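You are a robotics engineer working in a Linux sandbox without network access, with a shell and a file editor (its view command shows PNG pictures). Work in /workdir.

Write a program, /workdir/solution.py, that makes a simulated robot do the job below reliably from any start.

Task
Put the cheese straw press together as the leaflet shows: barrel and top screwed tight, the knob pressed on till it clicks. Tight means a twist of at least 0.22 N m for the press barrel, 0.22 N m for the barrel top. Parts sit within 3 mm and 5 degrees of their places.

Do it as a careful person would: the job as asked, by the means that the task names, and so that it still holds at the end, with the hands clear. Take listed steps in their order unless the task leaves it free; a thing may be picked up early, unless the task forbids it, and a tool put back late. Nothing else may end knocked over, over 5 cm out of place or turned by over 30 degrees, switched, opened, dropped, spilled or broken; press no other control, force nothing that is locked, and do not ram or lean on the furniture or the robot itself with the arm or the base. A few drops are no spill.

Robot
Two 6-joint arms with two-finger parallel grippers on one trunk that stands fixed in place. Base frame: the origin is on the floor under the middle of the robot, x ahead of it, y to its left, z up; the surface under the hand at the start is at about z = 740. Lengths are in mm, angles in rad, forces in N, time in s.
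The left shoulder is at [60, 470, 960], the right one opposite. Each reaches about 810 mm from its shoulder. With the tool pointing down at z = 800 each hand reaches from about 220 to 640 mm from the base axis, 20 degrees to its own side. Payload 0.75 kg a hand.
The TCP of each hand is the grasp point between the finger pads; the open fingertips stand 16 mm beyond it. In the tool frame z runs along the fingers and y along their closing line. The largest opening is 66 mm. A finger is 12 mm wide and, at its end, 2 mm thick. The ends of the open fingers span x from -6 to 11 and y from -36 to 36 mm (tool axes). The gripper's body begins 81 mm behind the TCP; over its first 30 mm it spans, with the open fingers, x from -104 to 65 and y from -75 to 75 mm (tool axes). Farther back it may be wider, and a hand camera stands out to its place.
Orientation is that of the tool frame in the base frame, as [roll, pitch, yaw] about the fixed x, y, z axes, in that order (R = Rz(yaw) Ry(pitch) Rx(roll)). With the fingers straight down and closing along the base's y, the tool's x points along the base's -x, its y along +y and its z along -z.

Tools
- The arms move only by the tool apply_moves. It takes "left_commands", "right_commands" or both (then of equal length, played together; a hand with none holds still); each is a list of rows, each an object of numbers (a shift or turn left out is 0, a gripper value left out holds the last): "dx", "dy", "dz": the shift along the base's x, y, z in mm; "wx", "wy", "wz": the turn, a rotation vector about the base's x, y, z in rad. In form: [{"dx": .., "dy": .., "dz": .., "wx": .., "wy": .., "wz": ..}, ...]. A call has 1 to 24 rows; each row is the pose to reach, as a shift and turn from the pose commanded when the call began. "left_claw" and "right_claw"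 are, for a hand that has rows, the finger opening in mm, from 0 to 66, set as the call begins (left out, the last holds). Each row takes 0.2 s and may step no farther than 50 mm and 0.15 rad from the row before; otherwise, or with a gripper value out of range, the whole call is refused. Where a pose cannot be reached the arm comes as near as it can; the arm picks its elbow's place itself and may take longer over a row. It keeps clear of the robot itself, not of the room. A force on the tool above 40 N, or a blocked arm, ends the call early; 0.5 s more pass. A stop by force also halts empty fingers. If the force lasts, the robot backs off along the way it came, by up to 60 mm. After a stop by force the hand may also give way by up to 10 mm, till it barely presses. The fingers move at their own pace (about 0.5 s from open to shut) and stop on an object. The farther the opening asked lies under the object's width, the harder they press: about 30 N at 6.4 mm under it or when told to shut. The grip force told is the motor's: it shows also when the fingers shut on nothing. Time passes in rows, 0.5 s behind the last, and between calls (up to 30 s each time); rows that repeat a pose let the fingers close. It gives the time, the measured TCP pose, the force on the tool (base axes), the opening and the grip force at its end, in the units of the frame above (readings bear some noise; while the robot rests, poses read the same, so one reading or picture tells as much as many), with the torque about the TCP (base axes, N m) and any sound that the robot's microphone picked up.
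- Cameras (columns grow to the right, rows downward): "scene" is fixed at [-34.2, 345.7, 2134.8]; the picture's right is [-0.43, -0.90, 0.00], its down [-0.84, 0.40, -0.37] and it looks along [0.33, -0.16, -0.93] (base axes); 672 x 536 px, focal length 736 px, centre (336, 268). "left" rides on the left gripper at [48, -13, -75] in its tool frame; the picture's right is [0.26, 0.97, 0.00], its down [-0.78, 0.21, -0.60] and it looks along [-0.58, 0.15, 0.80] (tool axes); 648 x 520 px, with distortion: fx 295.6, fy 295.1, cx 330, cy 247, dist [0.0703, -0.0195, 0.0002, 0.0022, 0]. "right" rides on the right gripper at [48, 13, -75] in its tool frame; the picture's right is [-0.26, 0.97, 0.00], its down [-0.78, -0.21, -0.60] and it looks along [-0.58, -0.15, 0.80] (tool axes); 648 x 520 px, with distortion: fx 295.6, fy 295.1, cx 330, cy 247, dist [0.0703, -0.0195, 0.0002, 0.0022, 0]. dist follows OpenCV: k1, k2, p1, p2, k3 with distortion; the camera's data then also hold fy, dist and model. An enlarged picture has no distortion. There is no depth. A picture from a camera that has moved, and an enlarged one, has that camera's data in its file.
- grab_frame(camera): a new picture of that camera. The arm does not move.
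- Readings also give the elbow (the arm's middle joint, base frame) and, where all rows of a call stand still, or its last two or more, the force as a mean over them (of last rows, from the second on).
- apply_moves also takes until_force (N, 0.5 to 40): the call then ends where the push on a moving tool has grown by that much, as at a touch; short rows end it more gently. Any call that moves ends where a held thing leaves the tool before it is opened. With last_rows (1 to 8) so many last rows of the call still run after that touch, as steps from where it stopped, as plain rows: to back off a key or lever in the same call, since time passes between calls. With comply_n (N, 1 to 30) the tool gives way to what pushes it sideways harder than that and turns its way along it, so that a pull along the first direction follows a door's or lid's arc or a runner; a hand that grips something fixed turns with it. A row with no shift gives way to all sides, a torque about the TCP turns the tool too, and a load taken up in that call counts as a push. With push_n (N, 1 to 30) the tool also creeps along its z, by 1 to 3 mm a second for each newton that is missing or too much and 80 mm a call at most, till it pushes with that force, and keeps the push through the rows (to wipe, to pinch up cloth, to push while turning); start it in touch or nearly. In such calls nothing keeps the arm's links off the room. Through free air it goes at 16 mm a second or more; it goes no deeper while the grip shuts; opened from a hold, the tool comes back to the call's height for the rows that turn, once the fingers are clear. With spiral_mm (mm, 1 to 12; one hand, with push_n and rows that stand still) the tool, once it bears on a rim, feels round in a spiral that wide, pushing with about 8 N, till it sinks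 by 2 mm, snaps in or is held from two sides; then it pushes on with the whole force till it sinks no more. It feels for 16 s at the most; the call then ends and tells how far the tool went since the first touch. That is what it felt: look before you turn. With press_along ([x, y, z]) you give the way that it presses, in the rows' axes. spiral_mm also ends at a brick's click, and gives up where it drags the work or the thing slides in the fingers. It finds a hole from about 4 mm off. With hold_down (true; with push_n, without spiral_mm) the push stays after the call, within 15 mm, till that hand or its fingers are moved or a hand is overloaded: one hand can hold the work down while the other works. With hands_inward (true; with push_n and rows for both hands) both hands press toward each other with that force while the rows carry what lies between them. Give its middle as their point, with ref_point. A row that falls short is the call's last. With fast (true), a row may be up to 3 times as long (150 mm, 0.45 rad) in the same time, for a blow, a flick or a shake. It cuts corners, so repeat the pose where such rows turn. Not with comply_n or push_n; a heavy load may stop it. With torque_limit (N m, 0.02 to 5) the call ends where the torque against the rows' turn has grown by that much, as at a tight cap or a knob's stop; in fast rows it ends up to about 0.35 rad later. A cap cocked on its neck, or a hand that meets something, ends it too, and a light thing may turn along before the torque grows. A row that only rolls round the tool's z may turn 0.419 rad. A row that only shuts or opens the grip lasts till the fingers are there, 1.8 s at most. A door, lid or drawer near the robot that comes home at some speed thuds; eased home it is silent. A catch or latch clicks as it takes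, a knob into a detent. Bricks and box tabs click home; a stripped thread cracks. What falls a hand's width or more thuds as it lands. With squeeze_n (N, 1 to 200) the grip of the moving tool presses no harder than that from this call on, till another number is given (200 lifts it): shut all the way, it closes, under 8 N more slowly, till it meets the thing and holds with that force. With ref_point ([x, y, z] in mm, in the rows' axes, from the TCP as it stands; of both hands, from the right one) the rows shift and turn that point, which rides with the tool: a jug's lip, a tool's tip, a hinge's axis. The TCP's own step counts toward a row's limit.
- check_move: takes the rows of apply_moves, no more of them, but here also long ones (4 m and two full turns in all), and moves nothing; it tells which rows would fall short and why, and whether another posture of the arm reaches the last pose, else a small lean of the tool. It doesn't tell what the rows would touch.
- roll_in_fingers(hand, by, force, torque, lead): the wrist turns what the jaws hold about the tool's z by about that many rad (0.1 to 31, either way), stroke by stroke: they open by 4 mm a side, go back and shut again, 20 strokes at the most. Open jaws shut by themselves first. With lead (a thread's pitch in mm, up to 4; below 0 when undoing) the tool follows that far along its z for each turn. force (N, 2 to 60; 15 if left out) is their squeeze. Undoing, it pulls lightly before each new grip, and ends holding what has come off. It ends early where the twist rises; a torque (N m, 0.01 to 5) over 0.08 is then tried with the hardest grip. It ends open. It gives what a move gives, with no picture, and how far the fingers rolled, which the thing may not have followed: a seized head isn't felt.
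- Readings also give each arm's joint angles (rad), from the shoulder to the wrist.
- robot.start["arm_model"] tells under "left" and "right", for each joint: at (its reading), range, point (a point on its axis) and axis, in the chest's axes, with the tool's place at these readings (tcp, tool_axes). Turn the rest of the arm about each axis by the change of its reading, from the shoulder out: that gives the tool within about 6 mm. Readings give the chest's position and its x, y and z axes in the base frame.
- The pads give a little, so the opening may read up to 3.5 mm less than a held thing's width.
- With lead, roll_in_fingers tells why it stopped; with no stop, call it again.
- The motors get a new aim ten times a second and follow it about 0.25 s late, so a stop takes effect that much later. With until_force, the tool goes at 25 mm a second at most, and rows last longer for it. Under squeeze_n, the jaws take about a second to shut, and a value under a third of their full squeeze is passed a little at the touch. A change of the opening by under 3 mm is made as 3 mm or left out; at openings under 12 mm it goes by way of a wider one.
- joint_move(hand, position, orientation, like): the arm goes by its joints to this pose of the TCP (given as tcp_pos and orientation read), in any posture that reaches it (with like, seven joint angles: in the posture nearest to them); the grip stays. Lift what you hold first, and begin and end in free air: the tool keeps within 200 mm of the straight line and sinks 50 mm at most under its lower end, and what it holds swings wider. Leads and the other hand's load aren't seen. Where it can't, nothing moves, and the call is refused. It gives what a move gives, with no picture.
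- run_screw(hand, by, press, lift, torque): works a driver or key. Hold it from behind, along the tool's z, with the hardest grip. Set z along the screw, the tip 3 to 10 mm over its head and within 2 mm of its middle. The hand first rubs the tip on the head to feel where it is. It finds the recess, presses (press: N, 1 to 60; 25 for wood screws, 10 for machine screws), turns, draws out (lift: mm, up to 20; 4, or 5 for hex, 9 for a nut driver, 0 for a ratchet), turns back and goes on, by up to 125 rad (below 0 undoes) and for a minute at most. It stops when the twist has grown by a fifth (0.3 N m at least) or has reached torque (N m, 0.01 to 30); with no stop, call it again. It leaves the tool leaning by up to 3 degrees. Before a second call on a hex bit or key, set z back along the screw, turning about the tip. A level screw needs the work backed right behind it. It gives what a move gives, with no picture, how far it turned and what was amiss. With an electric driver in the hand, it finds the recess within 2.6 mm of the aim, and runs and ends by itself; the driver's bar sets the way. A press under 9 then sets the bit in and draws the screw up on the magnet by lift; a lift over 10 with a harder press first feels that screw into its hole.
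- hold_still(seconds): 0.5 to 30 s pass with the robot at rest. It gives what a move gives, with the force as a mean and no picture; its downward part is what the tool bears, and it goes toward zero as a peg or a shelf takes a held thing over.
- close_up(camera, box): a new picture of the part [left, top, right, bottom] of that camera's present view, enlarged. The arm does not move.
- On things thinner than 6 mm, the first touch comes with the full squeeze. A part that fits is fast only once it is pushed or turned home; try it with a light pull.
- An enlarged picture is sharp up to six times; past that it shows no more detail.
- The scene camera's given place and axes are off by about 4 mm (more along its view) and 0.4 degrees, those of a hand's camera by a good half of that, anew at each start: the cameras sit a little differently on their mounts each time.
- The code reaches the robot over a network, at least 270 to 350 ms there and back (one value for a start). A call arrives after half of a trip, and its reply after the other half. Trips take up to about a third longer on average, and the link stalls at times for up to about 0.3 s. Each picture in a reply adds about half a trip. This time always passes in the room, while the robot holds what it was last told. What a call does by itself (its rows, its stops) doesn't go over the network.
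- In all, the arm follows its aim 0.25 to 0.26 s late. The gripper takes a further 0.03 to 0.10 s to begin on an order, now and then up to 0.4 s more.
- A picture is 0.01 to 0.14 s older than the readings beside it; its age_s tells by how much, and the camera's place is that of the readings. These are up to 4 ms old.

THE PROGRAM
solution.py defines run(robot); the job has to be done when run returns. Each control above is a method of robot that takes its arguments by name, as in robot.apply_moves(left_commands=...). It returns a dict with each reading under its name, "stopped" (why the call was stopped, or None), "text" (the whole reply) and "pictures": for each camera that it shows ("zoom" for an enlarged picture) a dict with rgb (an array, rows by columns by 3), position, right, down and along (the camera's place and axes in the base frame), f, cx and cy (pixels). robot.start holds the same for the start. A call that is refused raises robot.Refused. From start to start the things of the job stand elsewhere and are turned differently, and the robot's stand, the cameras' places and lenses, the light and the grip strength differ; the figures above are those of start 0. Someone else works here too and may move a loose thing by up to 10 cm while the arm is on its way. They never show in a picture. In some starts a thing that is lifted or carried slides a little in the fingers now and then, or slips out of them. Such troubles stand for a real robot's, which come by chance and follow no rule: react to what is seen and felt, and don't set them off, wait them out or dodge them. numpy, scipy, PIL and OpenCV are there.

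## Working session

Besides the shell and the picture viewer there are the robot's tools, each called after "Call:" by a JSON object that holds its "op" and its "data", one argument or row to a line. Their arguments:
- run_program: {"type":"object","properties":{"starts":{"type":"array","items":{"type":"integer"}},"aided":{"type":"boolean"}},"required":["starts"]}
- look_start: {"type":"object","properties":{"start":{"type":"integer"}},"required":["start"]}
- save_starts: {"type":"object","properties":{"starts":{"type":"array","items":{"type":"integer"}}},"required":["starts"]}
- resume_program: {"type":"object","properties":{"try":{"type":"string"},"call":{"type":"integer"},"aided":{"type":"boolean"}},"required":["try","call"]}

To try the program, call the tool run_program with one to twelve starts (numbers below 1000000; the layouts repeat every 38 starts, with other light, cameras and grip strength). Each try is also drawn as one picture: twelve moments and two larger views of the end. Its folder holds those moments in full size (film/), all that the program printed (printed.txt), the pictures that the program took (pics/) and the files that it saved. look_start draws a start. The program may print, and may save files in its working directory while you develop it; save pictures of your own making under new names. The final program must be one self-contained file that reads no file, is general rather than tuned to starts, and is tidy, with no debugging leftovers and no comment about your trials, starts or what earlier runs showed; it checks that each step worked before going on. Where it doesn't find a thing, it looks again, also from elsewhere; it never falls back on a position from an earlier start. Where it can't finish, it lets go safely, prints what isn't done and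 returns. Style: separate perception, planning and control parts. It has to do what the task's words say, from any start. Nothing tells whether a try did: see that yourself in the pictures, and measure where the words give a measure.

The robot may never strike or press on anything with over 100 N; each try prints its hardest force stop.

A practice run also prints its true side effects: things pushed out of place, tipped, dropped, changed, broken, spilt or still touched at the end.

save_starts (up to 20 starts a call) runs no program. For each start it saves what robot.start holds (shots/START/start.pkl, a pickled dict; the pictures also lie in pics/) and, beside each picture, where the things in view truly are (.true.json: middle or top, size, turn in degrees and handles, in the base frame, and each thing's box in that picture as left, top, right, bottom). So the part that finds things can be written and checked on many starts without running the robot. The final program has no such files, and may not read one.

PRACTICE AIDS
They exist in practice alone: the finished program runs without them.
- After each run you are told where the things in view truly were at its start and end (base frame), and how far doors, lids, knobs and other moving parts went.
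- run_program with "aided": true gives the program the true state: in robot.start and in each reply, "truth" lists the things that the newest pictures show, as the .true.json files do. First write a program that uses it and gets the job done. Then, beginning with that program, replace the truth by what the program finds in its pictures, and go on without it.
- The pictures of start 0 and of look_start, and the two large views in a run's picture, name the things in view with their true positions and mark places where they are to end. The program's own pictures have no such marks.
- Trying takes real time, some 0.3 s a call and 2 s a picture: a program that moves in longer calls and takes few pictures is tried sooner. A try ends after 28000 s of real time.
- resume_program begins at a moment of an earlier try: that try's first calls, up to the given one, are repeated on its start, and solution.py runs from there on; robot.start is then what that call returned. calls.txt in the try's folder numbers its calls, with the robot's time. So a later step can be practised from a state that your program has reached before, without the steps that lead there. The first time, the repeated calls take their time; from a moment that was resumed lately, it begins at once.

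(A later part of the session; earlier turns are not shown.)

View /workdir/pics/scenes0.png

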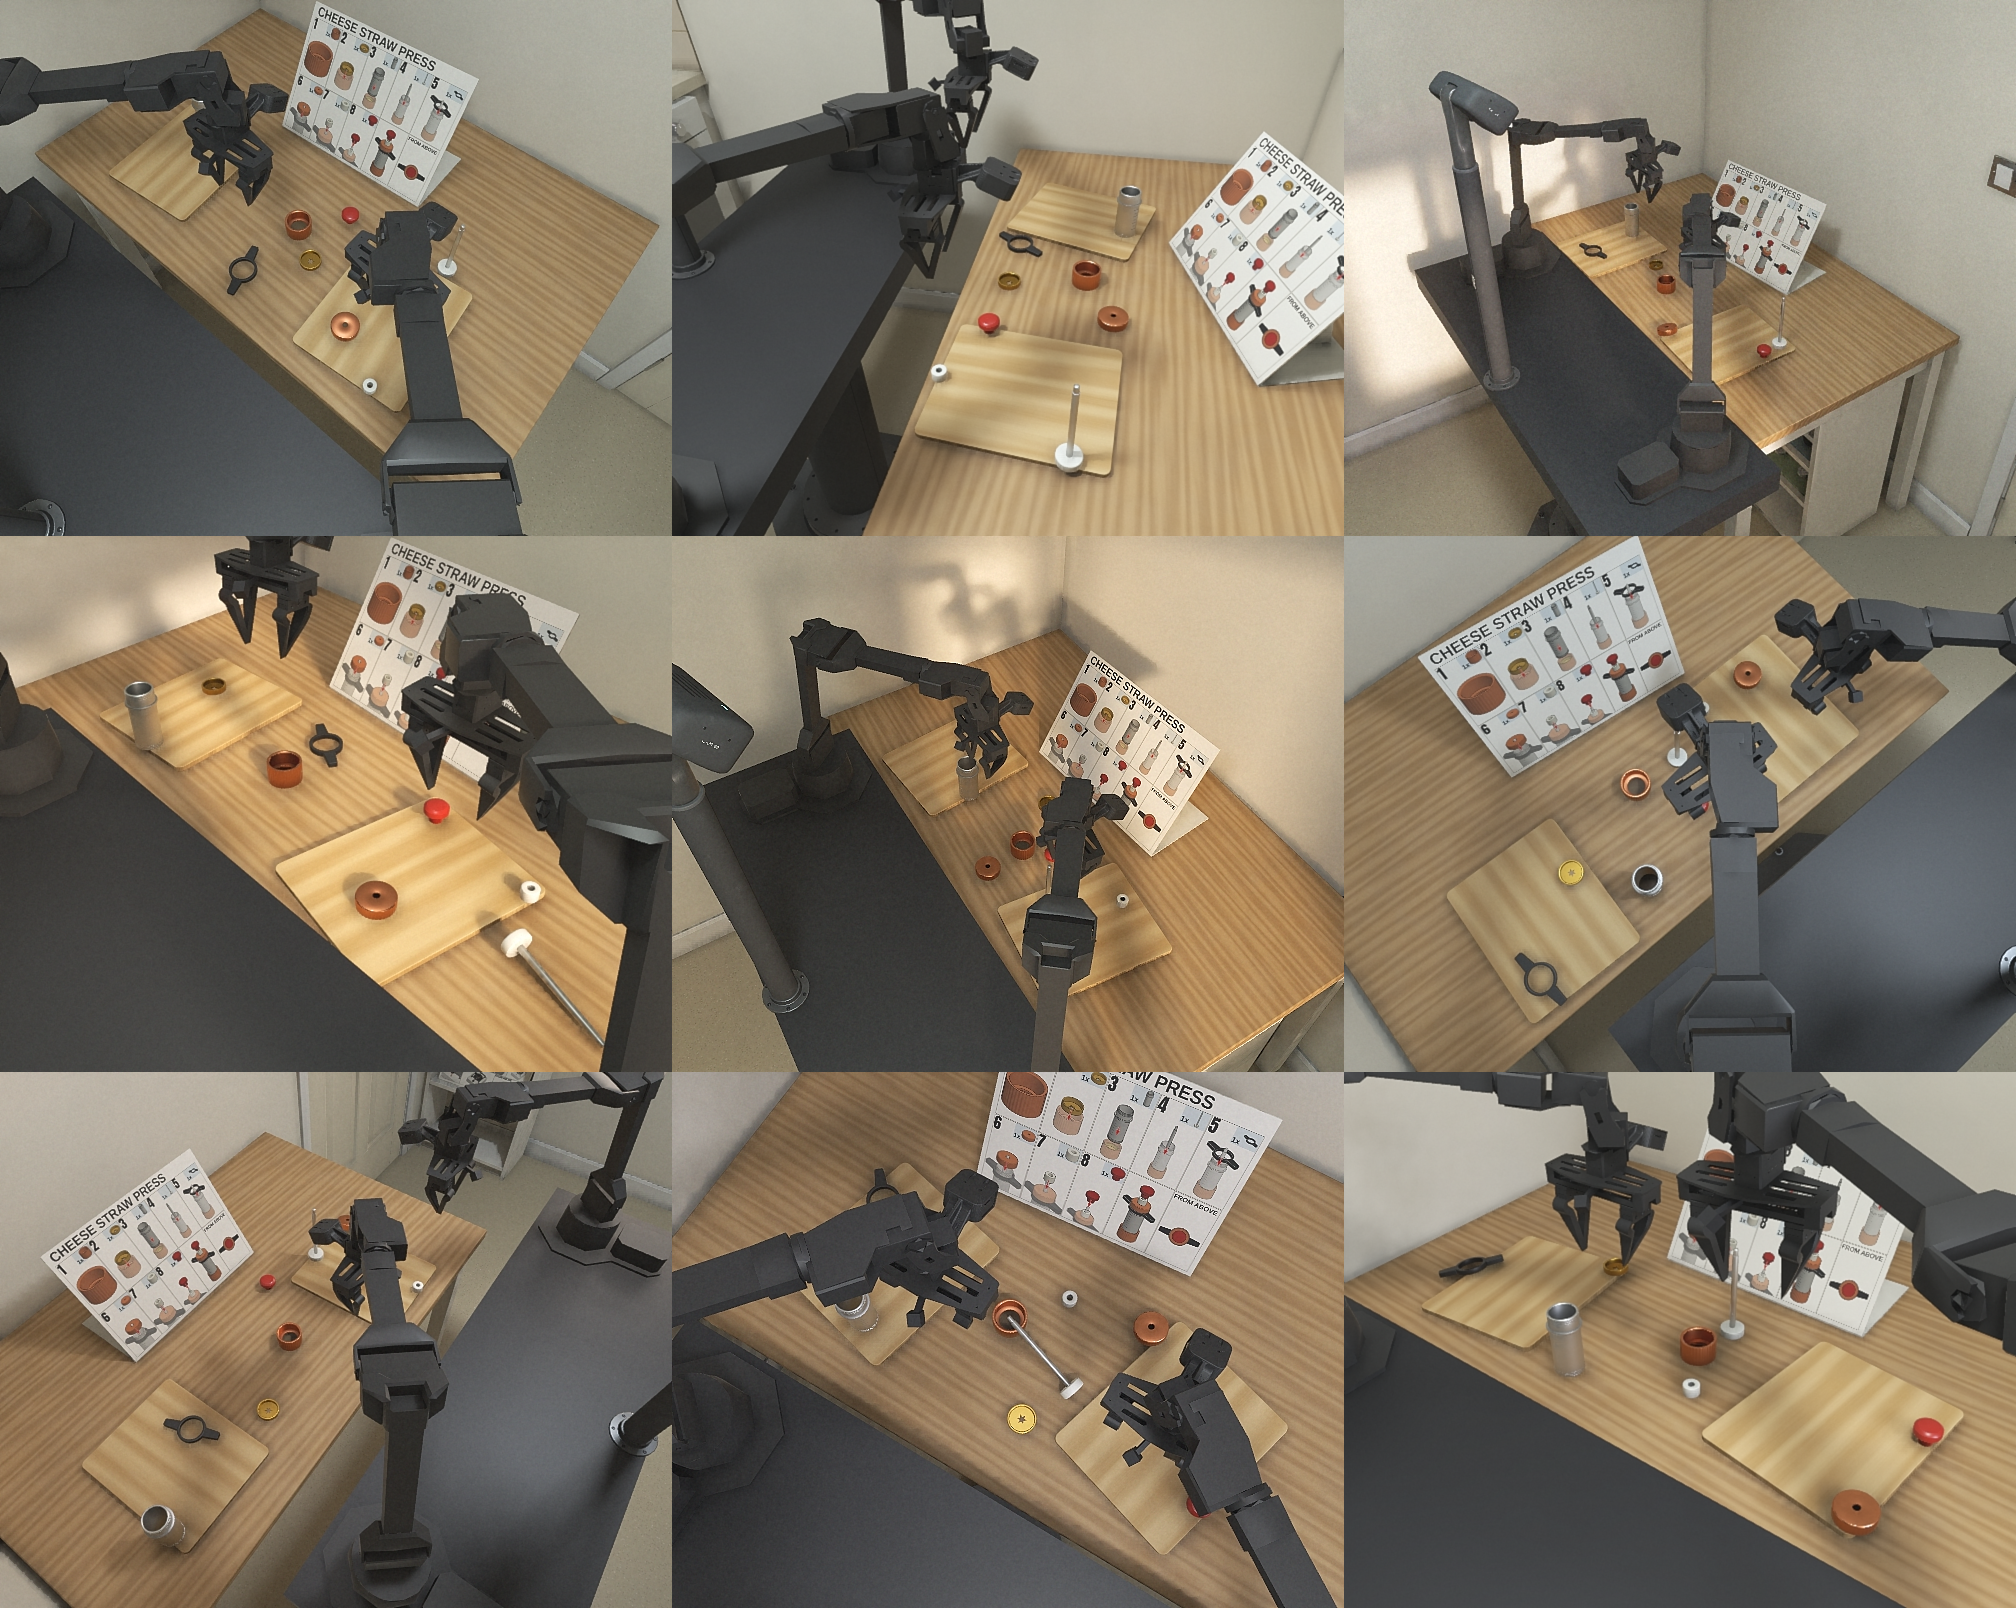

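View /workdir/runs/002_start0/film.png

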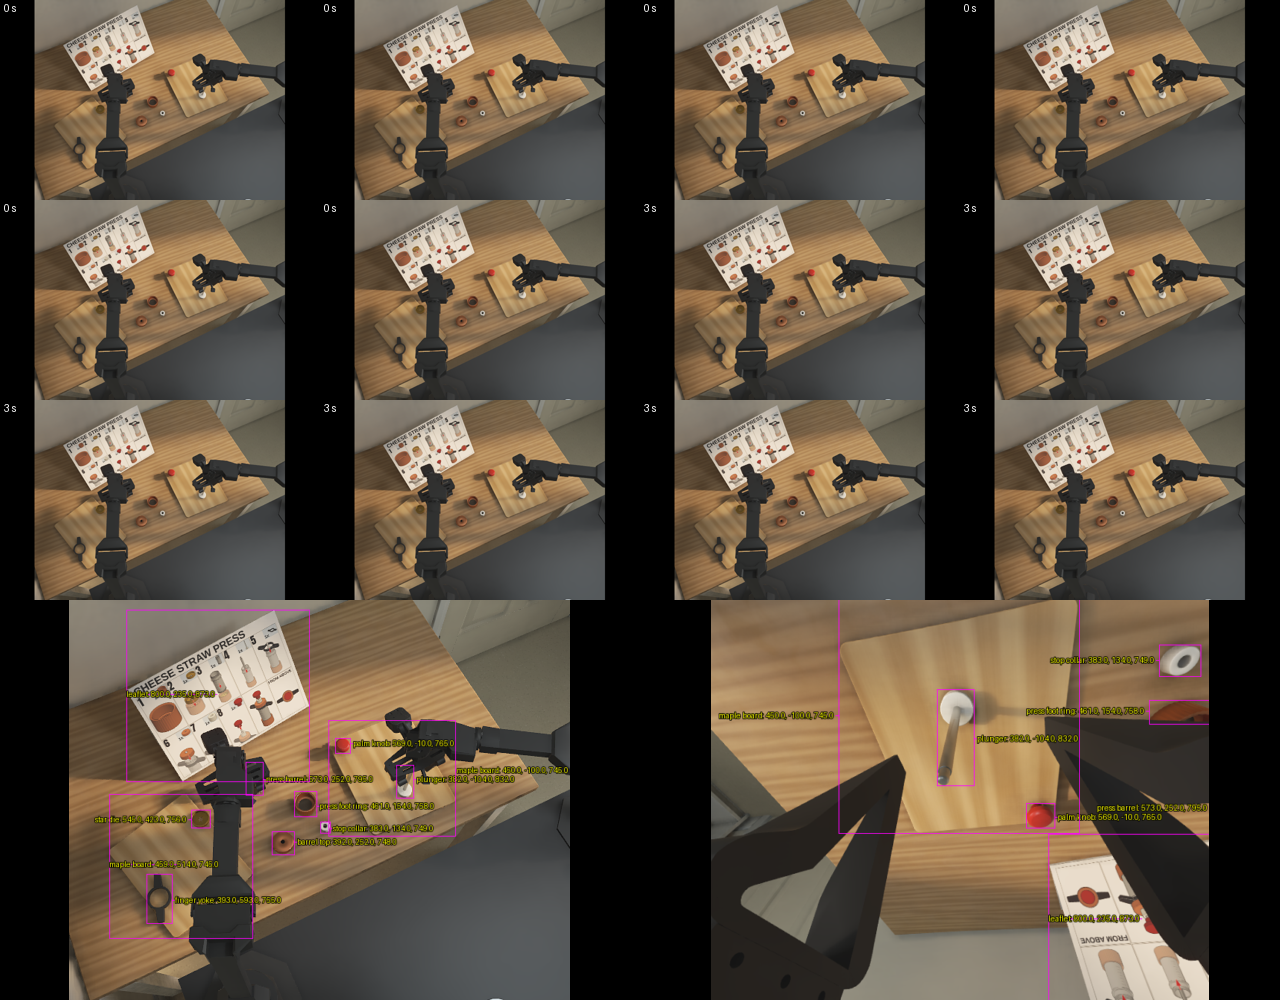

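View /workdir/pics/scenes1.png

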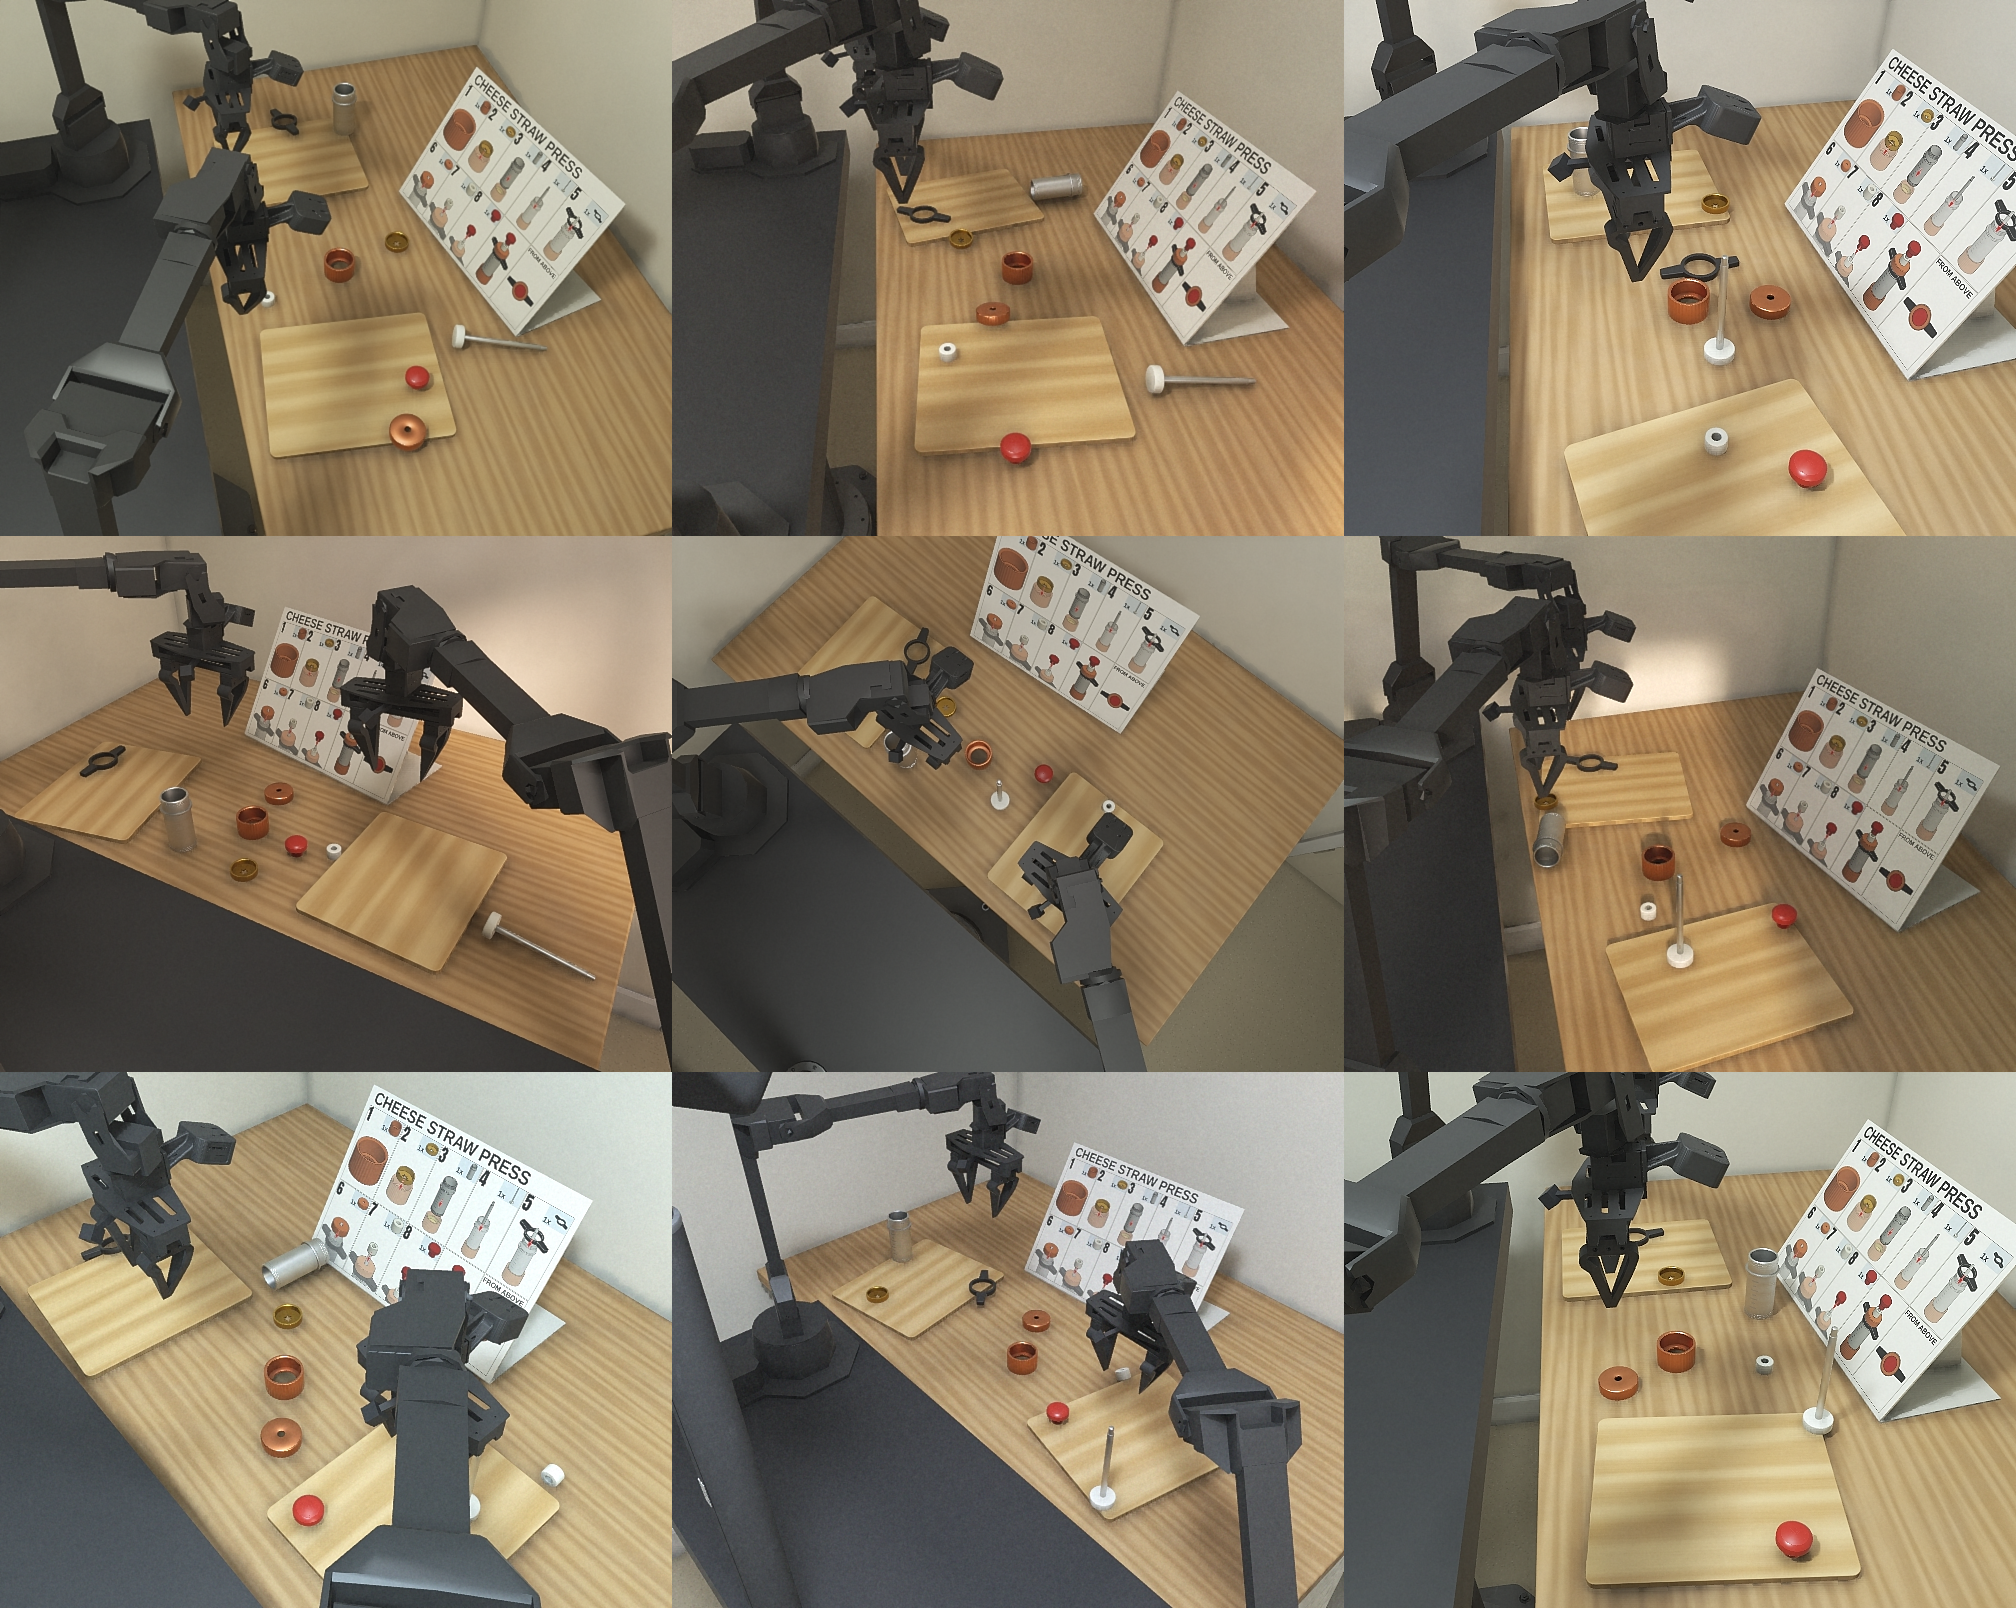

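```bash
cd /workdir; python3 -c "
import importlib.metadata as m
for d in m.distributions(): print(d.metadata['Name'], d.version)
"; which gcc g++ cc clang; python3 -c "
import cv2; print(cv2.__version__); print(cv2.getBuildInformation()[:3000])"; lscpu | head -30
```

```text
opencv-python-headless 4.12.0.88
PyOpenGL 3.1.10
scipy 1.16.1
pillow 12.3.0
fsspec 2024.12.0
numpy 2.3.5
absl-py 2.2.2
glfw 2.10.0
mujoco 3.10.0
etils 1.12.0
typing_extensions 4.15.0
importlib_resources 6.4.4
zipp 3.21.0
4.12.0

General configuration for OpenCV 4.12.0 =====================================
  Version control:               4.12.0

  Platform:
    Timestamp:                   2025-07-04T16:39:24Z
    Host:                        Linux 6.8.0-1029-azure x86_64
    CMake:                       4.0.2
    CMake generator:             Unix Makefiles
    CMake build tool:            /bin/gmake
    Configuration:               Release
    Algorithm Hint:              ALGO_HINT_ACCURATE

  CPU/HW features:
    Baseline:                    SSE SSE2 SSE3
      requested:                 SSE3
    Dispatched code generation:  SSE4_1 SSE4_2 AVX FP16 AVX2 AVX512_SKX
      SSE4_1 (17 files):         + SSSE3 SSE4_1
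      SSE4_2 (1 files):          + SSSE3 SSE4_1 POPCNT SSE4_2
      AVX (9 files):             + SSSE3 SSE4_1 POPCNT SSE4_2 AVX
      FP16 (0 files):            + SSSE3 SSE4_1 POPCNT SSE4_2 AVX FP16
      AVX2 (37 files):           + SSSE3 SSE4_1 POPCNT SSE4_2 AVX FP16 AVX2 FMA3
      AVX512_SKX (6 files):      + SSSE3 SSE4_1 POPCNT SSE4_2 AVX FP16 AVX2 FMA3 AVX_512F AVX512_COMMON AVX512_SKX

  C/C++:
    Built as dynamic libs?:      NO
    C++ standard:                11
    C++ flags (Release):         -Wl,-strip-all   -fsigned-char -W -Wall -Wreturn-type -Wnon-virtual-dtor -Waddress -Wsequence-point -Wformat -Wformat-security -Wmissing-declarations -Wundef -Winit-self -Wpointer-arith -Wshadow -Wsign-promo -Wuninitialized -Wsuggest-override -Wno-delete-non-virtual-dtor -Wno-comment -Wimplicit-fallthrough=3 -Wno-strict-overflow -fdiagnostics-show-option -pthread -fomit-frame-pointer -ffunction-sections -fdata-sections  -msse3 -fvisibility=hidden -fvisibility-inlines-hidden -O3 -DNDEBUG  -DNDEBUG
    C++ flags (Debug):           -Wl,-strip-all   -fsigned-char -W -Wall -Wreturn-type -Wnon-virtual-dtor -Waddress -Wsequence-point -Wformat -Wformat-security -Wmissing-declarations -Wundef -Winit-self -Wpointer-arith -Wshadow -Wsign-promo -Wuninitialized -Wsuggest-override -Wno-delete-non-virtual-dtor -Wno-comment -Wimplicit-fallthrough=3 -Wno-strict-overflow -fdiagnostics-show-option -pthread -fomit-frame-pointer -ffunction-sections -fdata-sections  -msse3 -fvisibility=hidden -fvisibility-inlines-hidden -g  -O0 -DDEBUG -D_DEBUG
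    C flags (Release):           -Wl,-strip-all   -fsigned-char -W -Wall -Wreturn-type -Waddress -Wsequence-point -Wformat -Wformat-security -Wmissing-declarations -Wmissing-prototypes -Wstrict-prototypes -Wundef -Winit-self -Wpointer-arith -Wshadow -Wuninitialized -Wno-comment -Wimplicit-fallthrough=3 -Wno-strict-overflow -fdiagnostics-show-option -pthread -fomit-frame-pointer -ffunction-sections -fdata-sections  -msse3 -fvisibility=hidden -O3 -DNDEBUG  -DNDEBUG
    C flags (Debug):             -Wl,-strip-all   -fsigned-char -W -Wall -Wreturn-type -Waddress -Wsequence-point -Wformat -Wforwhich: no gcc in (/usr/local/sbin:/usr/local/bin:/usr/sbin:/usr/bin:/sbin:/bin)
which: no g++ in (/usr/local/sbin:/usr/local/bin:/usr/sbin:/usr/bin:/sbin:/bin)
which: no cc in (/usr/local/sbin:/usr/local/bin:/usr/sbin:/usr/bin:/sbin:/bin)
which: no clang in (/usr/local/sbin:/usr/local/bin:/usr/sbin:/usr/bin:/sbin:/bin)
bash: lscpu: command not found
```

```bash
mkdir -p /workdir/dev; cd /workdir; cat > solution.py <<'EOF'
import numpy as np, os, sys, time
from scipy.spatial.transform import Rotation as Rot
def run(robot):
    print(os.getcwd(), os.listdir('.'), os.path.exists('/workdir/dev'), os.cpu_count())
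    t=time.time()
    r = robot.apply_moves(left_commands=[dict(dx=-30*i/4,dy=0,dz=0) for i in range(1,5)])
    print(time.time()-t, r['text'], list(r.keys()), list(r['pictures'].keys()))
    t=time.time()
    r = robot.apply_moves(left_commands=[dict(dx=30*i/4,dy=0,dz=0) for i in range(1,5)])
    print(time.time()-t, r['text'])
    t=time.time()
    r = robot.hold_still(seconds=1)
    print(time.time()-t, r['text'])
    t=time.time()
    r = robot.grab_frame(camera='left')
    print(time.time()-t, r['text'], {k:v for k,v in r['pictures']['left'].items() if k!='rgb'}, list(r.keys()))
    t=time.time()
    r = robot.close_up(camera='left', box=[300,140,440,250])
    print(time.time()-t, r['text'], {k:v for k,v in r['pictures']['zoom'].items() if k!='rgb'}, r.get('truth'))
    t=time.time()
    r = robot.check_move(left_commands=[dict(dx=-100,dz=-100), dict(dx=600)])
    print(time.time()-t, r)
    t=time.time()
    r = robot.joint_move(hand='left', position=[400,400,950], orientation=[3.14,0,3.14])
    print(time.time()-t, r['text'])
    for i in range(8):
        r = robot.apply_moves(left_commands=[dict(dx=1)])
        print(r['time'], r['left_tcp_pos'], r['left_orientation'], r['left_ft_force'], r['left_joint angles'])
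    for i in range(8):
        r = robot.apply_moves(left_commands=[dict(dz=1)])
        print(r['time'], r['left_tcp_pos'], r['left_orientation'], r['left_ft_force'], r['left_joint angles'])
    for i in range(8):
        r = robot.apply_moves(left_commands=[dict(dy=1)])
        print(r['time'], r['left_tcp_pos'], r['left_orientation'], r['left_ft_force'], r['left_joint angles'])
    for i in range(8):
        r = robot.apply_moves(left_commands=[dict(dy=-1)])
        print(r['time'], r['left_tcp_pos'], r['left_orientation'], r['left_ft_force'], r['left_joint angles'])
    open('hello.txt','w').write('hi')
EOF
```

```text
(no output)
```

Call:
{"op": "run_program", "data": {
  "starts": [0],
  "aided": true
}}

```text
start 0: the program ran to its end; ended at 40 s after 39 calls; force stops 0; side effects: none; picture: runs/003_start0/film.png
truly, at the start (base frame, mm): press foot ring middle [461.0, 154.0, 758.0], turned -87.0 degrees; star die middle [545.0, 423.0, 756.0], turned -83.0 degrees; plunger middle [382.0, -104.0, 832.0], turned -62.0 degrees; finger yoke middle [393.0, 593.0, 755.0], turned 165.0 degrees; stop collar middle [383.0, 134.0, 749.0], turned -165.0 degrees; press barrel middle [573.0, 252.0, 795.0], turned -56.0 degrees; barrel top middle [392.0, 252.0, 748.0], turned 139.0 degrees; palm knob middle [569.0, -10.0, 765.0], turned -165.0 degrees; maple board middle [450.0, -100.0, 745.0], turned -92.0 degrees; maple board middle [459.0, 514.0, 745.0], turned -74.0 degrees; leaflet middle [800.0, 235.0, 873.0], turned -81.0 degrees
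truly, at the end (base frame, mm): press foot ring middle [461.0, 154.0, 758.0], turned -87.0 degrees; star die middle [545.0, 423.0, 756.0], turned -83.0 degrees; plunger middle [382.0, -104.0, 832.0], turned -62.0 degrees; finger yoke middle [393.0, 593.0, 755.0], turned 165.0 degrees; stop collar middle [383.0, 134.0, 749.0], turned -165.0 degrees; press barrel middle [573.0, 252.0, 795.0], turned -56.0 degrees; barrel top middle [392.0, 252.0, 748.0], turned 139.0 degrees; palm knob middle [569.0, -10.0, 765.0], turned -165.0 degrees; maple board middle [459.0, 514.0, 745.0], turned -74.0 degrees; maple board middle [450.0, -100.0, 745.0], turned -92.0 degrees; leaflet middle [800.0, 235.0, 873.0], turned -81.0 degrees
0.058, 0.0, 1.892, -0.002, 1.213, 0.202]
19.7 [404.5, 399.8, 946.5] [3.136, -0.019, -3.14] [-2.8, -0.3, -1.7] [0.202, 0.058, 0.0, 1.888, -0.002, 1.216, 0.202]
20.7 [404.3, 399.8, 947.3] [3.135, -0.02, -3.14] [-2.3, -0.2, -1.2] [0.202, 0.058, 0.0, 1.887, -0.002, 1.22, 0.202]
21.7 [404.2, 399.9, 947.7] [3.135, -0.023, -3.14] [-2.8, 0.6, -1.5] [0.202, 0.058, 0.0, 1.885, -0.002, 1.223, 0.202]
22.7 [404.5, 399.8, 948.0] [3.135, -0.023, -3.14] [-2.8, -0.7, -2.6] [0.201, 0.058, 0.0, 1.883, -0.002, 1.225, 0.202]
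23.7 [405.2, 399.9, 949.2] [3.135, -0.023, -3.14] [-1.5, 0.4, -2.3] [0.201, 0.058, 0.0, 1.878, -0.002, 1.23, 0.202]
24.7 [405.0, 400.0, 949.4] [3.135, -0.023, -3.14] [-2.0, -0.4, -0.6] [0.201, 0.058, 0.0, 1.878, -0.002, 1.232, 0.202]
25.8 [405.5, 400.7, 949.8] [3.135, -0.023, -3.142] [-0.4, -0.9, -0.6] [0.199, 0.058, 0.0, 1.878, -0.002, 1.232, 0.199]
26.8 [405.6, 401.8, 949.9] [3.135, -0.023, -3.142] [0.1, -0.1, -0.5] [0.195, 0.058, 0.0, 1.876, -0.002, 1.232, 0.195]
27.8 [405.7, 402.6, 950.2] [3.135, -0.023, -3.142] [-0.2, -0.6, 0.2] [0.194, 0.058, 0.0, 1.876, -0.002, 1.232, 0.194]
28.8 [406.1, 404.0, 950.0] [3.135, -0.023, -3.142] [1.0, -0.2, -0.1] [0.19, 0.058, 0.0, 1.876, -0.002, 1.232, 0.19]
29.8 [406.4, 404.7, 950.0] [3.135, -0.023, -3.142] [1.7, -1.0, -0.4] [0.187, 0.058, 0.0, 1.876, -0.002, 1.232, 0.187]
30.8 [406.7, 406.1, 950.1] [3.135, -0.023, -3.142] [1.8, -0.1, 0.2] [0.183, 0.056, 0.0, 1.876, -0.002, 1.232, 0.185]
31.8 [406.7, 406.5, 950.1] [3.135, -0.023, -3.142] [2.0, 0.5, 0.1] [0.183, 0.056, 0.0, 1.876, -0.002, 1.232, 0.183]
32.8 [406.7, 406.5, 950.1] [3.135, -0.023, -3.14] [0.6, -1.0, -1.1] [0.183, 0.056, 0.0, 1.876, -0.002, 1.232, 0.183]
33.8 [406.7, 406.5, 950.2] [3.135, -0.021, -3.14] [1.1, -0.6, -0.2] [0.183, 0.056, 0.0, 1.876, -0.002, 1.232, 0.183]
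34.8 [406.5, 405.7, 950.2] [3.135, -0.021, -3.142] [-0.1, 0.2, -1.4] [0.185, 0.056, 0.0, 1.876, -0.002, 1.232, 0.185]
35.8 [406.6, 405.6, 950.4] [3.135, -0.021, -3.142] [0.0, 0.0, -0.9] [0.185, 0.056, 0.0, 1.876, -0.002, 1.232, 0.185]
36.8 [406.4, 404.5, 950.3] [3.135, -0.021, -3.142] [0.9, 0.5, -0.6] [0.188, 0.056, 0.0, 1.876, -0.002, 1.232, 0.188]
37.9 [406.1, 403.5, 950.6] [3.135, -0.021, -3.142] [-0.5, 0.5, -0.4] [0.19, 0.056, 0.0, 1.876, -0.002, 1.232, 0.19]
38.9 [406.0, 402.4, 950.5] [3.135, -0.021, -3.142] [0.7, 0.6, 0.0] [0.194, 0.056, 0.0, 1.876, -0.002, 1.232, 0.194]
39.9 [405.7, 401.3, 950.5] [3.135, -0.021, 3.14] [-0.4, 1.2, -0.3] [0.197, 0.056, 0.0, 1.876, -0.002, 1.232, 0.197]
```

```bash
cd /workdir; d=$(ls -d runs/* | tail -1); ls $d $d/pics; cat $d/printed.txt
```

```text
runs/003_start0:
calls.txt
film
film.png
hello.txt
pics
printed.txt
solution.py

runs/003_start0/pics:
000_left.json
000_left.png
000_right.json
000_right.png
000_scene.json
000_scene.png
004_left.json
004_left.png
006_zoom.json
006_zoom.png
/workdir/runs/003_start0 ['.link', 'solution.py', 'printed.txt', 'pics'] True 2
1.397911548614502 time: 1.5
left_tcp_pos: [422.3, 319.9, 1000.3]
left_orientation: [3.129, -0.03, 3.14]
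left_ft_force: [5.8, -1.4, 1.5]
left_torque: [0.05, 0.11, -0.03]
left_opening: 66.0
left_finger_force: 0.0
left_joint angles: [0.393, 0.147, 0.0, 1.585, 0.0, 1.443, 0.389]
left_elbow: [155.0, 431.2, 1248.2]
right_tcp_pos: [346.2, -73.6, 962.5]
right_orientation: [-3.131, -0.005, -3.14]
right_ft_force: [1.3, 2.8, 0.8]
right_torque: [-0.02, 0.08, 0.01]
right_opening: 66.0
right_finger_force: 0.0
right_joint angles: [0.946, 0.489, 0.0, 1.197, -0.002, 1.468, 0.944]
right_elbow: [173.0, -313.1, 1196.9]
left joints allow a turn about the tool's z of: [3.316, -2.618]
chest position: [0.1, 0.1, 959.9]
chest axes: [[1.0, 0.0, 0.0], [0.0, 1.0, 0.0], [0.0, 0.0, 1.0]] ['stopped', 'text', 'time', 'left_tcp_pos', 'left_orientation', 'left_ft_force', 'left_torque', 'left_opening', 'left_finger_force', 'left_joint angles', 'left_elbow', 'right_tcp_pos', 'right_orientation', 'right_ft_force', 'right_torque', 'right_opening', 'right_finger_force', 'right_joint angles', 'right_elbow', "left joints allow a turn about the tool's z of", 'chest position', 'chest axes', 'truth', 'pictures'] []
1.1232120990753174 time: 3.1
left_tcp_pos: [447.2, 318.3, 1009.9]
left_orientation: [3.138, -0.007, 3.14]
left_ft_force: [-4.7, 0.9, -1.2]
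left_torque: [-0.01, -0.13, 0.03]
left_opening: 66.0
left_finger_force: 0.0
left_joint angles: [0.374, 0.204, 0.0, 1.475, 0.0, 1.471, 0.372]
left_elbow: [171.0, 426.9, 1241.7]
right_tcp_pos: [346.0, -73.6, 962.4]
right_orientation: [-3.129, -0.007, -3.14]
right_ft_force: [1.0, 1.9, 1.6]
right_torque: [-0.08, 0.09, 0.02]
right_opening: 66.0
right_finger_force: 0.0
right_joint angles: [0.946, 0.489, 0.0, 1.199, -0.002, 1.468, 0.944]
right_elbow: [173.0, -313.1, 1196.9]
left joints allow a turn about the tool's z of: [3.316, -2.618]
chest position: [0.1, 0.1, 959.9]
chest axes: [[1.0, 0.0, 0.0], [0.0, 1.0, 0.0], [0.0, 0.0, 1.0]]
1.450284481048584 time: 4.9
left_tcp_pos: [447.7, 318.3, 1010.2]
left_orientation: [3.138, -0.007, -3.141]
left_ft_force: [-4.3, 1.4, -2.7]
left_mean force: [-4.64, 1.28, -1.68]
left_torque: [-0.05, -0.11, 0.0]
left_opening: 66.0
left_finger_force: 0.1
left_joint angles: [0.374, 0.206, 0.0, 1.471, 0.0, 1.471, 0.372]
left_elbow: [171.0, 426.9, 1241.7]
right_tcp_pos: [345.8, -73.6, 962.1]
right_orientation: [-3.129, -0.007, -3.14]
right_ft_force: [0.9, 0.5, 1.0]
right_mean force: [1.32, 1.8, 0.88]
right_torque: [-0.06, 0.07, 0.0]
right_opening: 66.0
right_finger_force: 0.1
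right_joint angles: [0.946, 0.489, 0.0, 1.199, -0.002, 1.468, 0.944]
right_elbow: [173.0, -313.1, 1196.9]
chest position: [0.1, 0.1, 959.9]
chest axes: [[1.0, 0.0, 0.0], [0.0, 1.0, 0.0], [0.0, 0.0, 1.0]]
1.539017677307129 taken {'position': array([ 401.3,  306. , 1084.6]), 'right': array([-0.2563,  0.9666,  0.0046]), 'down': array([0.7799, 0.2039, 0.5918]), 'along': array([ 0.571 ,  0.1552, -0.8061]), 'f': 295.6, 'cx': 330.0, 'cy': 247.0, 'fy': 295.1, 'dist': array([ 0.0703, -0.0195,  0.0002,  0.0022,  0.    ]), 'model': 'radial', 'age_s': 0.03} ['stopped', 'text', 'taken', 'truth', 'pictures']
1.393862009048462 4.67 times; it has an f, cx and cy of its own {'position': array([ 401.4,  306. , 1084.6]), 'right': array([-0.2564,  0.9666,  0.0045]), 'down': array([0.7799, 0.204 , 0.5918]), 'along': array([ 0.5711,  0.1552, -0.8061]), 'f': 1380.8, 'cx': 140.1, 'cy': 501.0, 'age_s': 0.025} [{'name': 'press foot ring', 'centre': [461.0, 154.0, 758.0], 'size': [59.0, 59.0, 36.0], 'yaw': -87.0, 'tilt': 0, 'foot_top_z': [740.0, 776.0]}, {'name': 'star die', 'centre': [545.0, 423.0, 756.0], 'size': [48.0, 48.0, 12.0], 'yaw': -83.0, 'tilt': 0, 'foot_top_z': [750.0, 762.0]}, {'name': 'plunger', 'centre': [382.0, -104.0, 832.0], 'size': [40.0, 40.0, 164.0], 'yaw': -62.0, 'tilt': 0, 'foot_top_z': [750.0, 914.0]}, {'name': 'finger yoke', 'centre': [393.0, 593.0, 755.0], 'size': [124.0, 60.0, 10.0], 'yaw': 165.0, 'tilt': 0, 'foot_top_z': [750.0, 760.0]}, {'name': 'stop collar', 'centre': [383.0, 134.0, 749.0], 'size': [26.0, 25.0, 18.0], 'yaw': -165.0, 'tilt': 0, 'foot_top_z': [740.0, 758.0]}, {'name': 'press barrel', 'centre': [573.0, 252.0, 795.0], 'size': [55.0, 55.0, 110.0], 'yaw': -56.0, 'tilt': 0, 'foot_top_z': [740.0, 850.0]}, {'name': 'barrel top', 'centre': [392.0, 252.0, 748.0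], 'size': [58.0, 58.0, 17.0], 'yaw': 139.0, 'tilt': 0, 'foot_top_z': [740.0, 757.0]}, {'name': 'palm knob', 'centre': [569.0, -10.0, 765.0], 'size': [40.0, 40.0, 30.0], 'yaw': -165.0, 'tilt': 0, 'foot_top_z': [750.0, 780.0]}, {'name': 'maple board', 'centre': [450.0, -100.0, 745.0], 'size': [250.0, 300.0, 10.0], 'yaw': -92.0, 'tilt': 0, 'foot_top_z': [740.0, 750.0]}, {'name': 'maple board', 'centre': [459.0, 514.0, 745.0], 'size': [250.0, 300.0, 10.0], 'yaw': -74.0, 'tilt': 0, 'foot_top_z': [740.0, 750.0]}, {'name': 'leaflet', 'centre': [800.0, 235.0, 873.0], 'size': [420.0, 193.0, 265.0], 'yaw': -81.0, 'tilt': 0, 'foot_top_z': [740.0, 1005.0]}]
0.48453783988952637 {'stopped': None, 'text': 'left hand would fall short: row 2 (row 2: the arm is stretched; short by 438.0 mm and 0.0 rad; no clear posture reaches the last pose from here)', 'left hand would fall short': 'row 2 (row 2: the arm is stretched; short by 438.0 mm and 0.0 rad; no clear posture reaches the last pose from here)', 'truth': [{'name': 'press foot ring', 'centre': [461.0, 154.0, 758.0], 'size': [59.0, 59.0, 36.0], 'yaw': -87.0, 'tilt': 0, 'foot_top_z': [740.0, 776.0]}, {'name': 'star die', 'centre': [545.0, 423.0, 756.0], 'size': [48.0, 48.0, 12.0], 'yaw': -83.0, 'tilt': 0, 'foot_top_z': [750.0, 762.0]}, {'name': 'plunger', 'centre': [382.0, -104.0, 832.0], 'size': [40.0, 40.0, 164.0], 'yaw': -62.0, 'tilt': 0, 'foot_top_z': [750.0, 914.0]}, {'name': 'finger yoke', 'centre': [393.0, 593.0, 755.0], 'size': [124.0, 60.0, 10.0], 'yaw': 165.0, 'tilt': 0, 'foot_top_z': [750.0, 760.0]}, {'name': 'stop collar', 'centre': [383.0, 134.0, 749.0], 'size': [26.0, 25.0, 18.0], 'yaw': -165.0, 'tilt': 0, 'foot_top_z': [740.0, 758.0]}, {'name': 'press barrel', 'centre': [573.0, 252.0, 795.0], 'size': [55.0, 55.0, 110.0],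 'yaw': -56.0, 'tilt': 0, 'foot_top_z': [740.0, 850.0]}, {'name': 'barrel top', 'centre': [392.0, 252.0, 748.0], 'size': [58.0, 58.0, 17.0], 'yaw': 139.0, 'tilt': 0, 'foot_top_z': [740.0, 757.0]}, {'name': 'palm knob', 'centre': [569.0, -10.0, 765.0], 'size': [40.0, 40.0, 30.0], 'yaw': -165.0, 'tilt': 0, 'foot_top_z': [750.0, 780.0]}, {'name': 'maple board', 'centre': [450.0, -100.0, 745.0], 'size': [250.0, 300.0, 10.0], 'yaw': -92.0, 'tilt': 0, 'foot_top_z': [740.0, 750.0]}, {'name': 'maple board', 'centre': [459.0, 514.0, 745.0], 'size': [250.0, 300.0, 10.0], 'yaw': -74.0, 'tilt': 0, 'foot_top_z': [740.0, 750.0]}, {'name': 'leaflet', 'centre': [800.0, 235.0, 873.0], 'size': [420.0, 193.0, 265.0], 'yaw': -81.0, 'tilt': 0, 'foot_top_z': [740.0, 1005.0]}], 'pictures': {}}
0.890350341796875 time: 7.7
left_tcp_pos: [399.3, 398.4, 939.5]
left_orientation: [3.132, -0.035, -3.14]
left_ft_force: [3.9, -1.4, 0.0]
left_torque: [0.0, 0.08, 0.05]
left_opening: 66.0
left_finger_force: 0.1
left_joint angles: [0.209, 0.059, 0.0, 1.911, -0.002, 1.208, 0.209]
left_elbow: [135.9, 454.0, 1256.0]
right_tcp_pos: [345.6, -73.6, 962.0]
right_orientation: [-3.129, -0.007, -3.138]
right_ft_force: [0.1, 0.4, 0.9]
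right_torque: [-0.06, 0.06, 0.0]
right_opening: 66.0
right_finger_force: 0.0
right_joint angles: [0.948, 0.489, 0.0, 1.201, -0.002, 1.468, 0.944]
right_elbow: [173.0, -313.1, 1196.9]
chest position: [0.1, 0.1, 959.9]
chest axes: [[1.0, 0.0, 0.0], [0.0, 1.0, 0.0], [0.0, 0.0, 1.0]]
8.7 [398.5, 399.4, 939.2] [3.132, -0.035, -3.14] [3.8, -1.1, -0.8] [0.206, 0.058, 0.0, 1.915, -0.002, 1.204, 0.208]
9.7 [398.6, 399.6, 939.3] [3.133, -0.033, -3.14] [1.6, -0.3, -0.1] [0.206, 0.058, 0.0, 1.915, -0.002, 1.204, 0.208]
10.7 [398.7, 399.6, 939.4] [3.133, -0.033, -3.14] [0.2, -0.8, -2.2] [0.206, 0.058, 0.0, 1.915, -0.002, 1.204, 0.208]
11.7 [399.6, 399.6, 940.3] [3.135, -0.029, -3.14] [-2.1, -0.3, -1.4] [0.206, 0.058, 0.0, 1.911, -0.002, 1.204, 0.206]
12.7 [400.9, 399.5, 941.6] [3.135, -0.026, -3.14] [-2.7, -0.3, -2.1] [0.204, 0.056, 0.0, 1.908, -0.002, 1.204, 0.206]
13.7 [402.7, 399.4, 943.1] [3.137, -0.021, -3.14] [-3.1, -0.7, -1.7] [0.204, 0.056, 0.0, 1.902, -0.002, 1.204, 0.204]
14.7 [403.2, 399.3, 943.6] [3.137, -0.019, -3.14] [-4.0, 0.0, -1.4] [0.204, 0.056, 0.0, 1.899, -0.002, 1.204, 0.204]
15.7 [404.7, 399.4, 945.0] [3.136, -0.016, 3.142] [-3.8, 0.1, -1.8] [0.202, 0.058, 0.0, 1.895, -0.002, 1.206, 0.202]
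16.7 [404.9, 399.4, 945.2] [3.136, -0.016, 3.142] [-4.0, 0.2, -1.6] [0.202, 0.058, 0.0, 1.894, -0.002, 1.206, 0.202]
17.7 [404.6, 399.6, 945.6] [3.136, -0.018, -3.14] [-4.4, 0.1, -1.5] [0.202, 0.058, 0.0, 1.892, -0.002, 1.211, 0.202]
18.7 [404.6, 399.7, 945.8] [3.136, -0.018, -3.14] [-2.6, 0.6, -0.5] [0.202, 0.058, 0.0, 1.892, -0.002, 1.213, 0.202]
19.7 [404.5, 399.8, 946.5] [3.136, -0.019, -3.14] [-2.8, -0.3, -1.7] [0.202, 0.058, 0.0, 1.888, -0.002, 1.216, 0.202]
20.7 [404.3, 399.8, 947.3] [3.135, -0.02, -3.14] [-2.3, -0.2, -1.2] [0.202, 0.058, 0.0, 1.887, -0.002, 1.22, 0.202]
21.7 [404.2, 399.9, 947.7] [3.135, -0.023, -3.14] [-2.8, 0.6, -1.5] [0.202, 0.058, 0.0, 1.885, -0.002, 1.223, 0.202]
22.7 [404.5, 399.8, 948.0] [3.135, -0.023, -3.14] [-2.8, -0.7, -2.6] [0.201, 0.058, 0.0, 1.883, -0.002, 1.225, 0.202]
23.7 [405.2, 399.9, 949.2] [3.135, -0.023, -3.14] [-1.5, 0.4, -2.3] [0.201, 0.058, 0.0, 1.878, -0.002, 1.23, 0.202]
24.7 [405.0, 400.0, 949.4] [3.135, -0.023, -3.14] [-2.0, -0.4, -0.6] [0.201, 0.058, 0.0, 1.878, -0.002, 1.232, 0.202]
25.8 [405.5, 400.7, 949.8] [3.135, -0.023, -3.142] [-0.4, -0.9, -0.6] [0.199, 0.058, 0.0, 1.878, -0.002, 1.232, 0.199]
26.8 [405.6, 401.8, 949.9] [3.135, -0.023, -3.142] [0.1, -0.1, -0.5] [0.195, 0.058, 0.0, 1.876, -0.002, 1.232, 0.195]
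27.8 [405.7, 402.6, 950.2] [3.135, -0.023, -3.142] [-0.2, -0.6, 0.2] [0.194, 0.058, 0.0, 1.876, -0.002, 1.232, 0.194]
28.8 [406.1, 404.0, 950.0] [3.135, -0.023, -3.142] [1.0, -0.2, -0.1] [0.19, 0.058, 0.0, 1.876, -0.002, 1.232, 0.19]
29.8 [406.4, 404.7, 950.0] [3.135, -0.023, -3.142] [1.7, -1.0, -0.4] [0.187, 0.058, 0.0, 1.876, -0.002, 1.232, 0.187]
30.8 [406.7, 406.1, 950.1] [3.135, -0.023, -3.142] [1.8, -0.1, 0.2] [0.183, 0.056, 0.0, 1.876, -0.002, 1.232, 0.185]
31.8 [406.7, 406.5, 950.1] [3.135, -0.023, -3.142] [2.0, 0.5, 0.1] [0.183, 0.056, 0.0, 1.876, -0.002, 1.232, 0.183]
32.8 [406.7, 406.5, 950.1] [3.135, -0.023, -3.14] [0.6, -1.0, -1.1] [0.183, 0.056, 0.0, 1.876, -0.002, 1.232, 0.183]
33.8 [406.7, 406.5, 950.2] [3.135, -0.021, -3.14] [1.1, -0.6, -0.2] [0.183, 0.056, 0.0, 1.876, -0.002, 1.232, 0.183]
34.8 [406.5, 405.7, 950.2] [3.135, -0.021, -3.142] [-0.1, 0.2, -1.4] [0.185, 0.056, 0.0, 1.876, -0.002, 1.232, 0.185]
35.8 [406.6, 405.6, 950.4] [3.135, -0.021, -3.142] [0.0, 0.0, -0.9] [0.185, 0.056, 0.0, 1.876, -0.002, 1.232, 0.185]
36.8 [406.4, 404.5, 950.3] [3.135, -0.021, -3.142] [0.9, 0.5, -0.6] [0.188, 0.056, 0.0, 1.876, -0.002, 1.232, 0.188]
37.9 [406.1, 403.5, 950.6] [3.135, -0.021, -3.142] [-0.5, 0.5, -0.4] [0.19, 0.056, 0.0, 1.876, -0.002, 1.232, 0.19]
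38.9 [406.0, 402.4, 950.5] [3.135, -0.021, -3.142] [0.7, 0.6, 0.0] [0.194, 0.056, 0.0, 1.876, -0.002, 1.232, 0.194]
39.9 [405.7, 401.3, 950.5] [3.135, -0.021, 3.14] [-0.4, 1.2, -0.3] [0.197, 0.056, 0.0, 1.876, -0.002, 1.232, 0.197]
```

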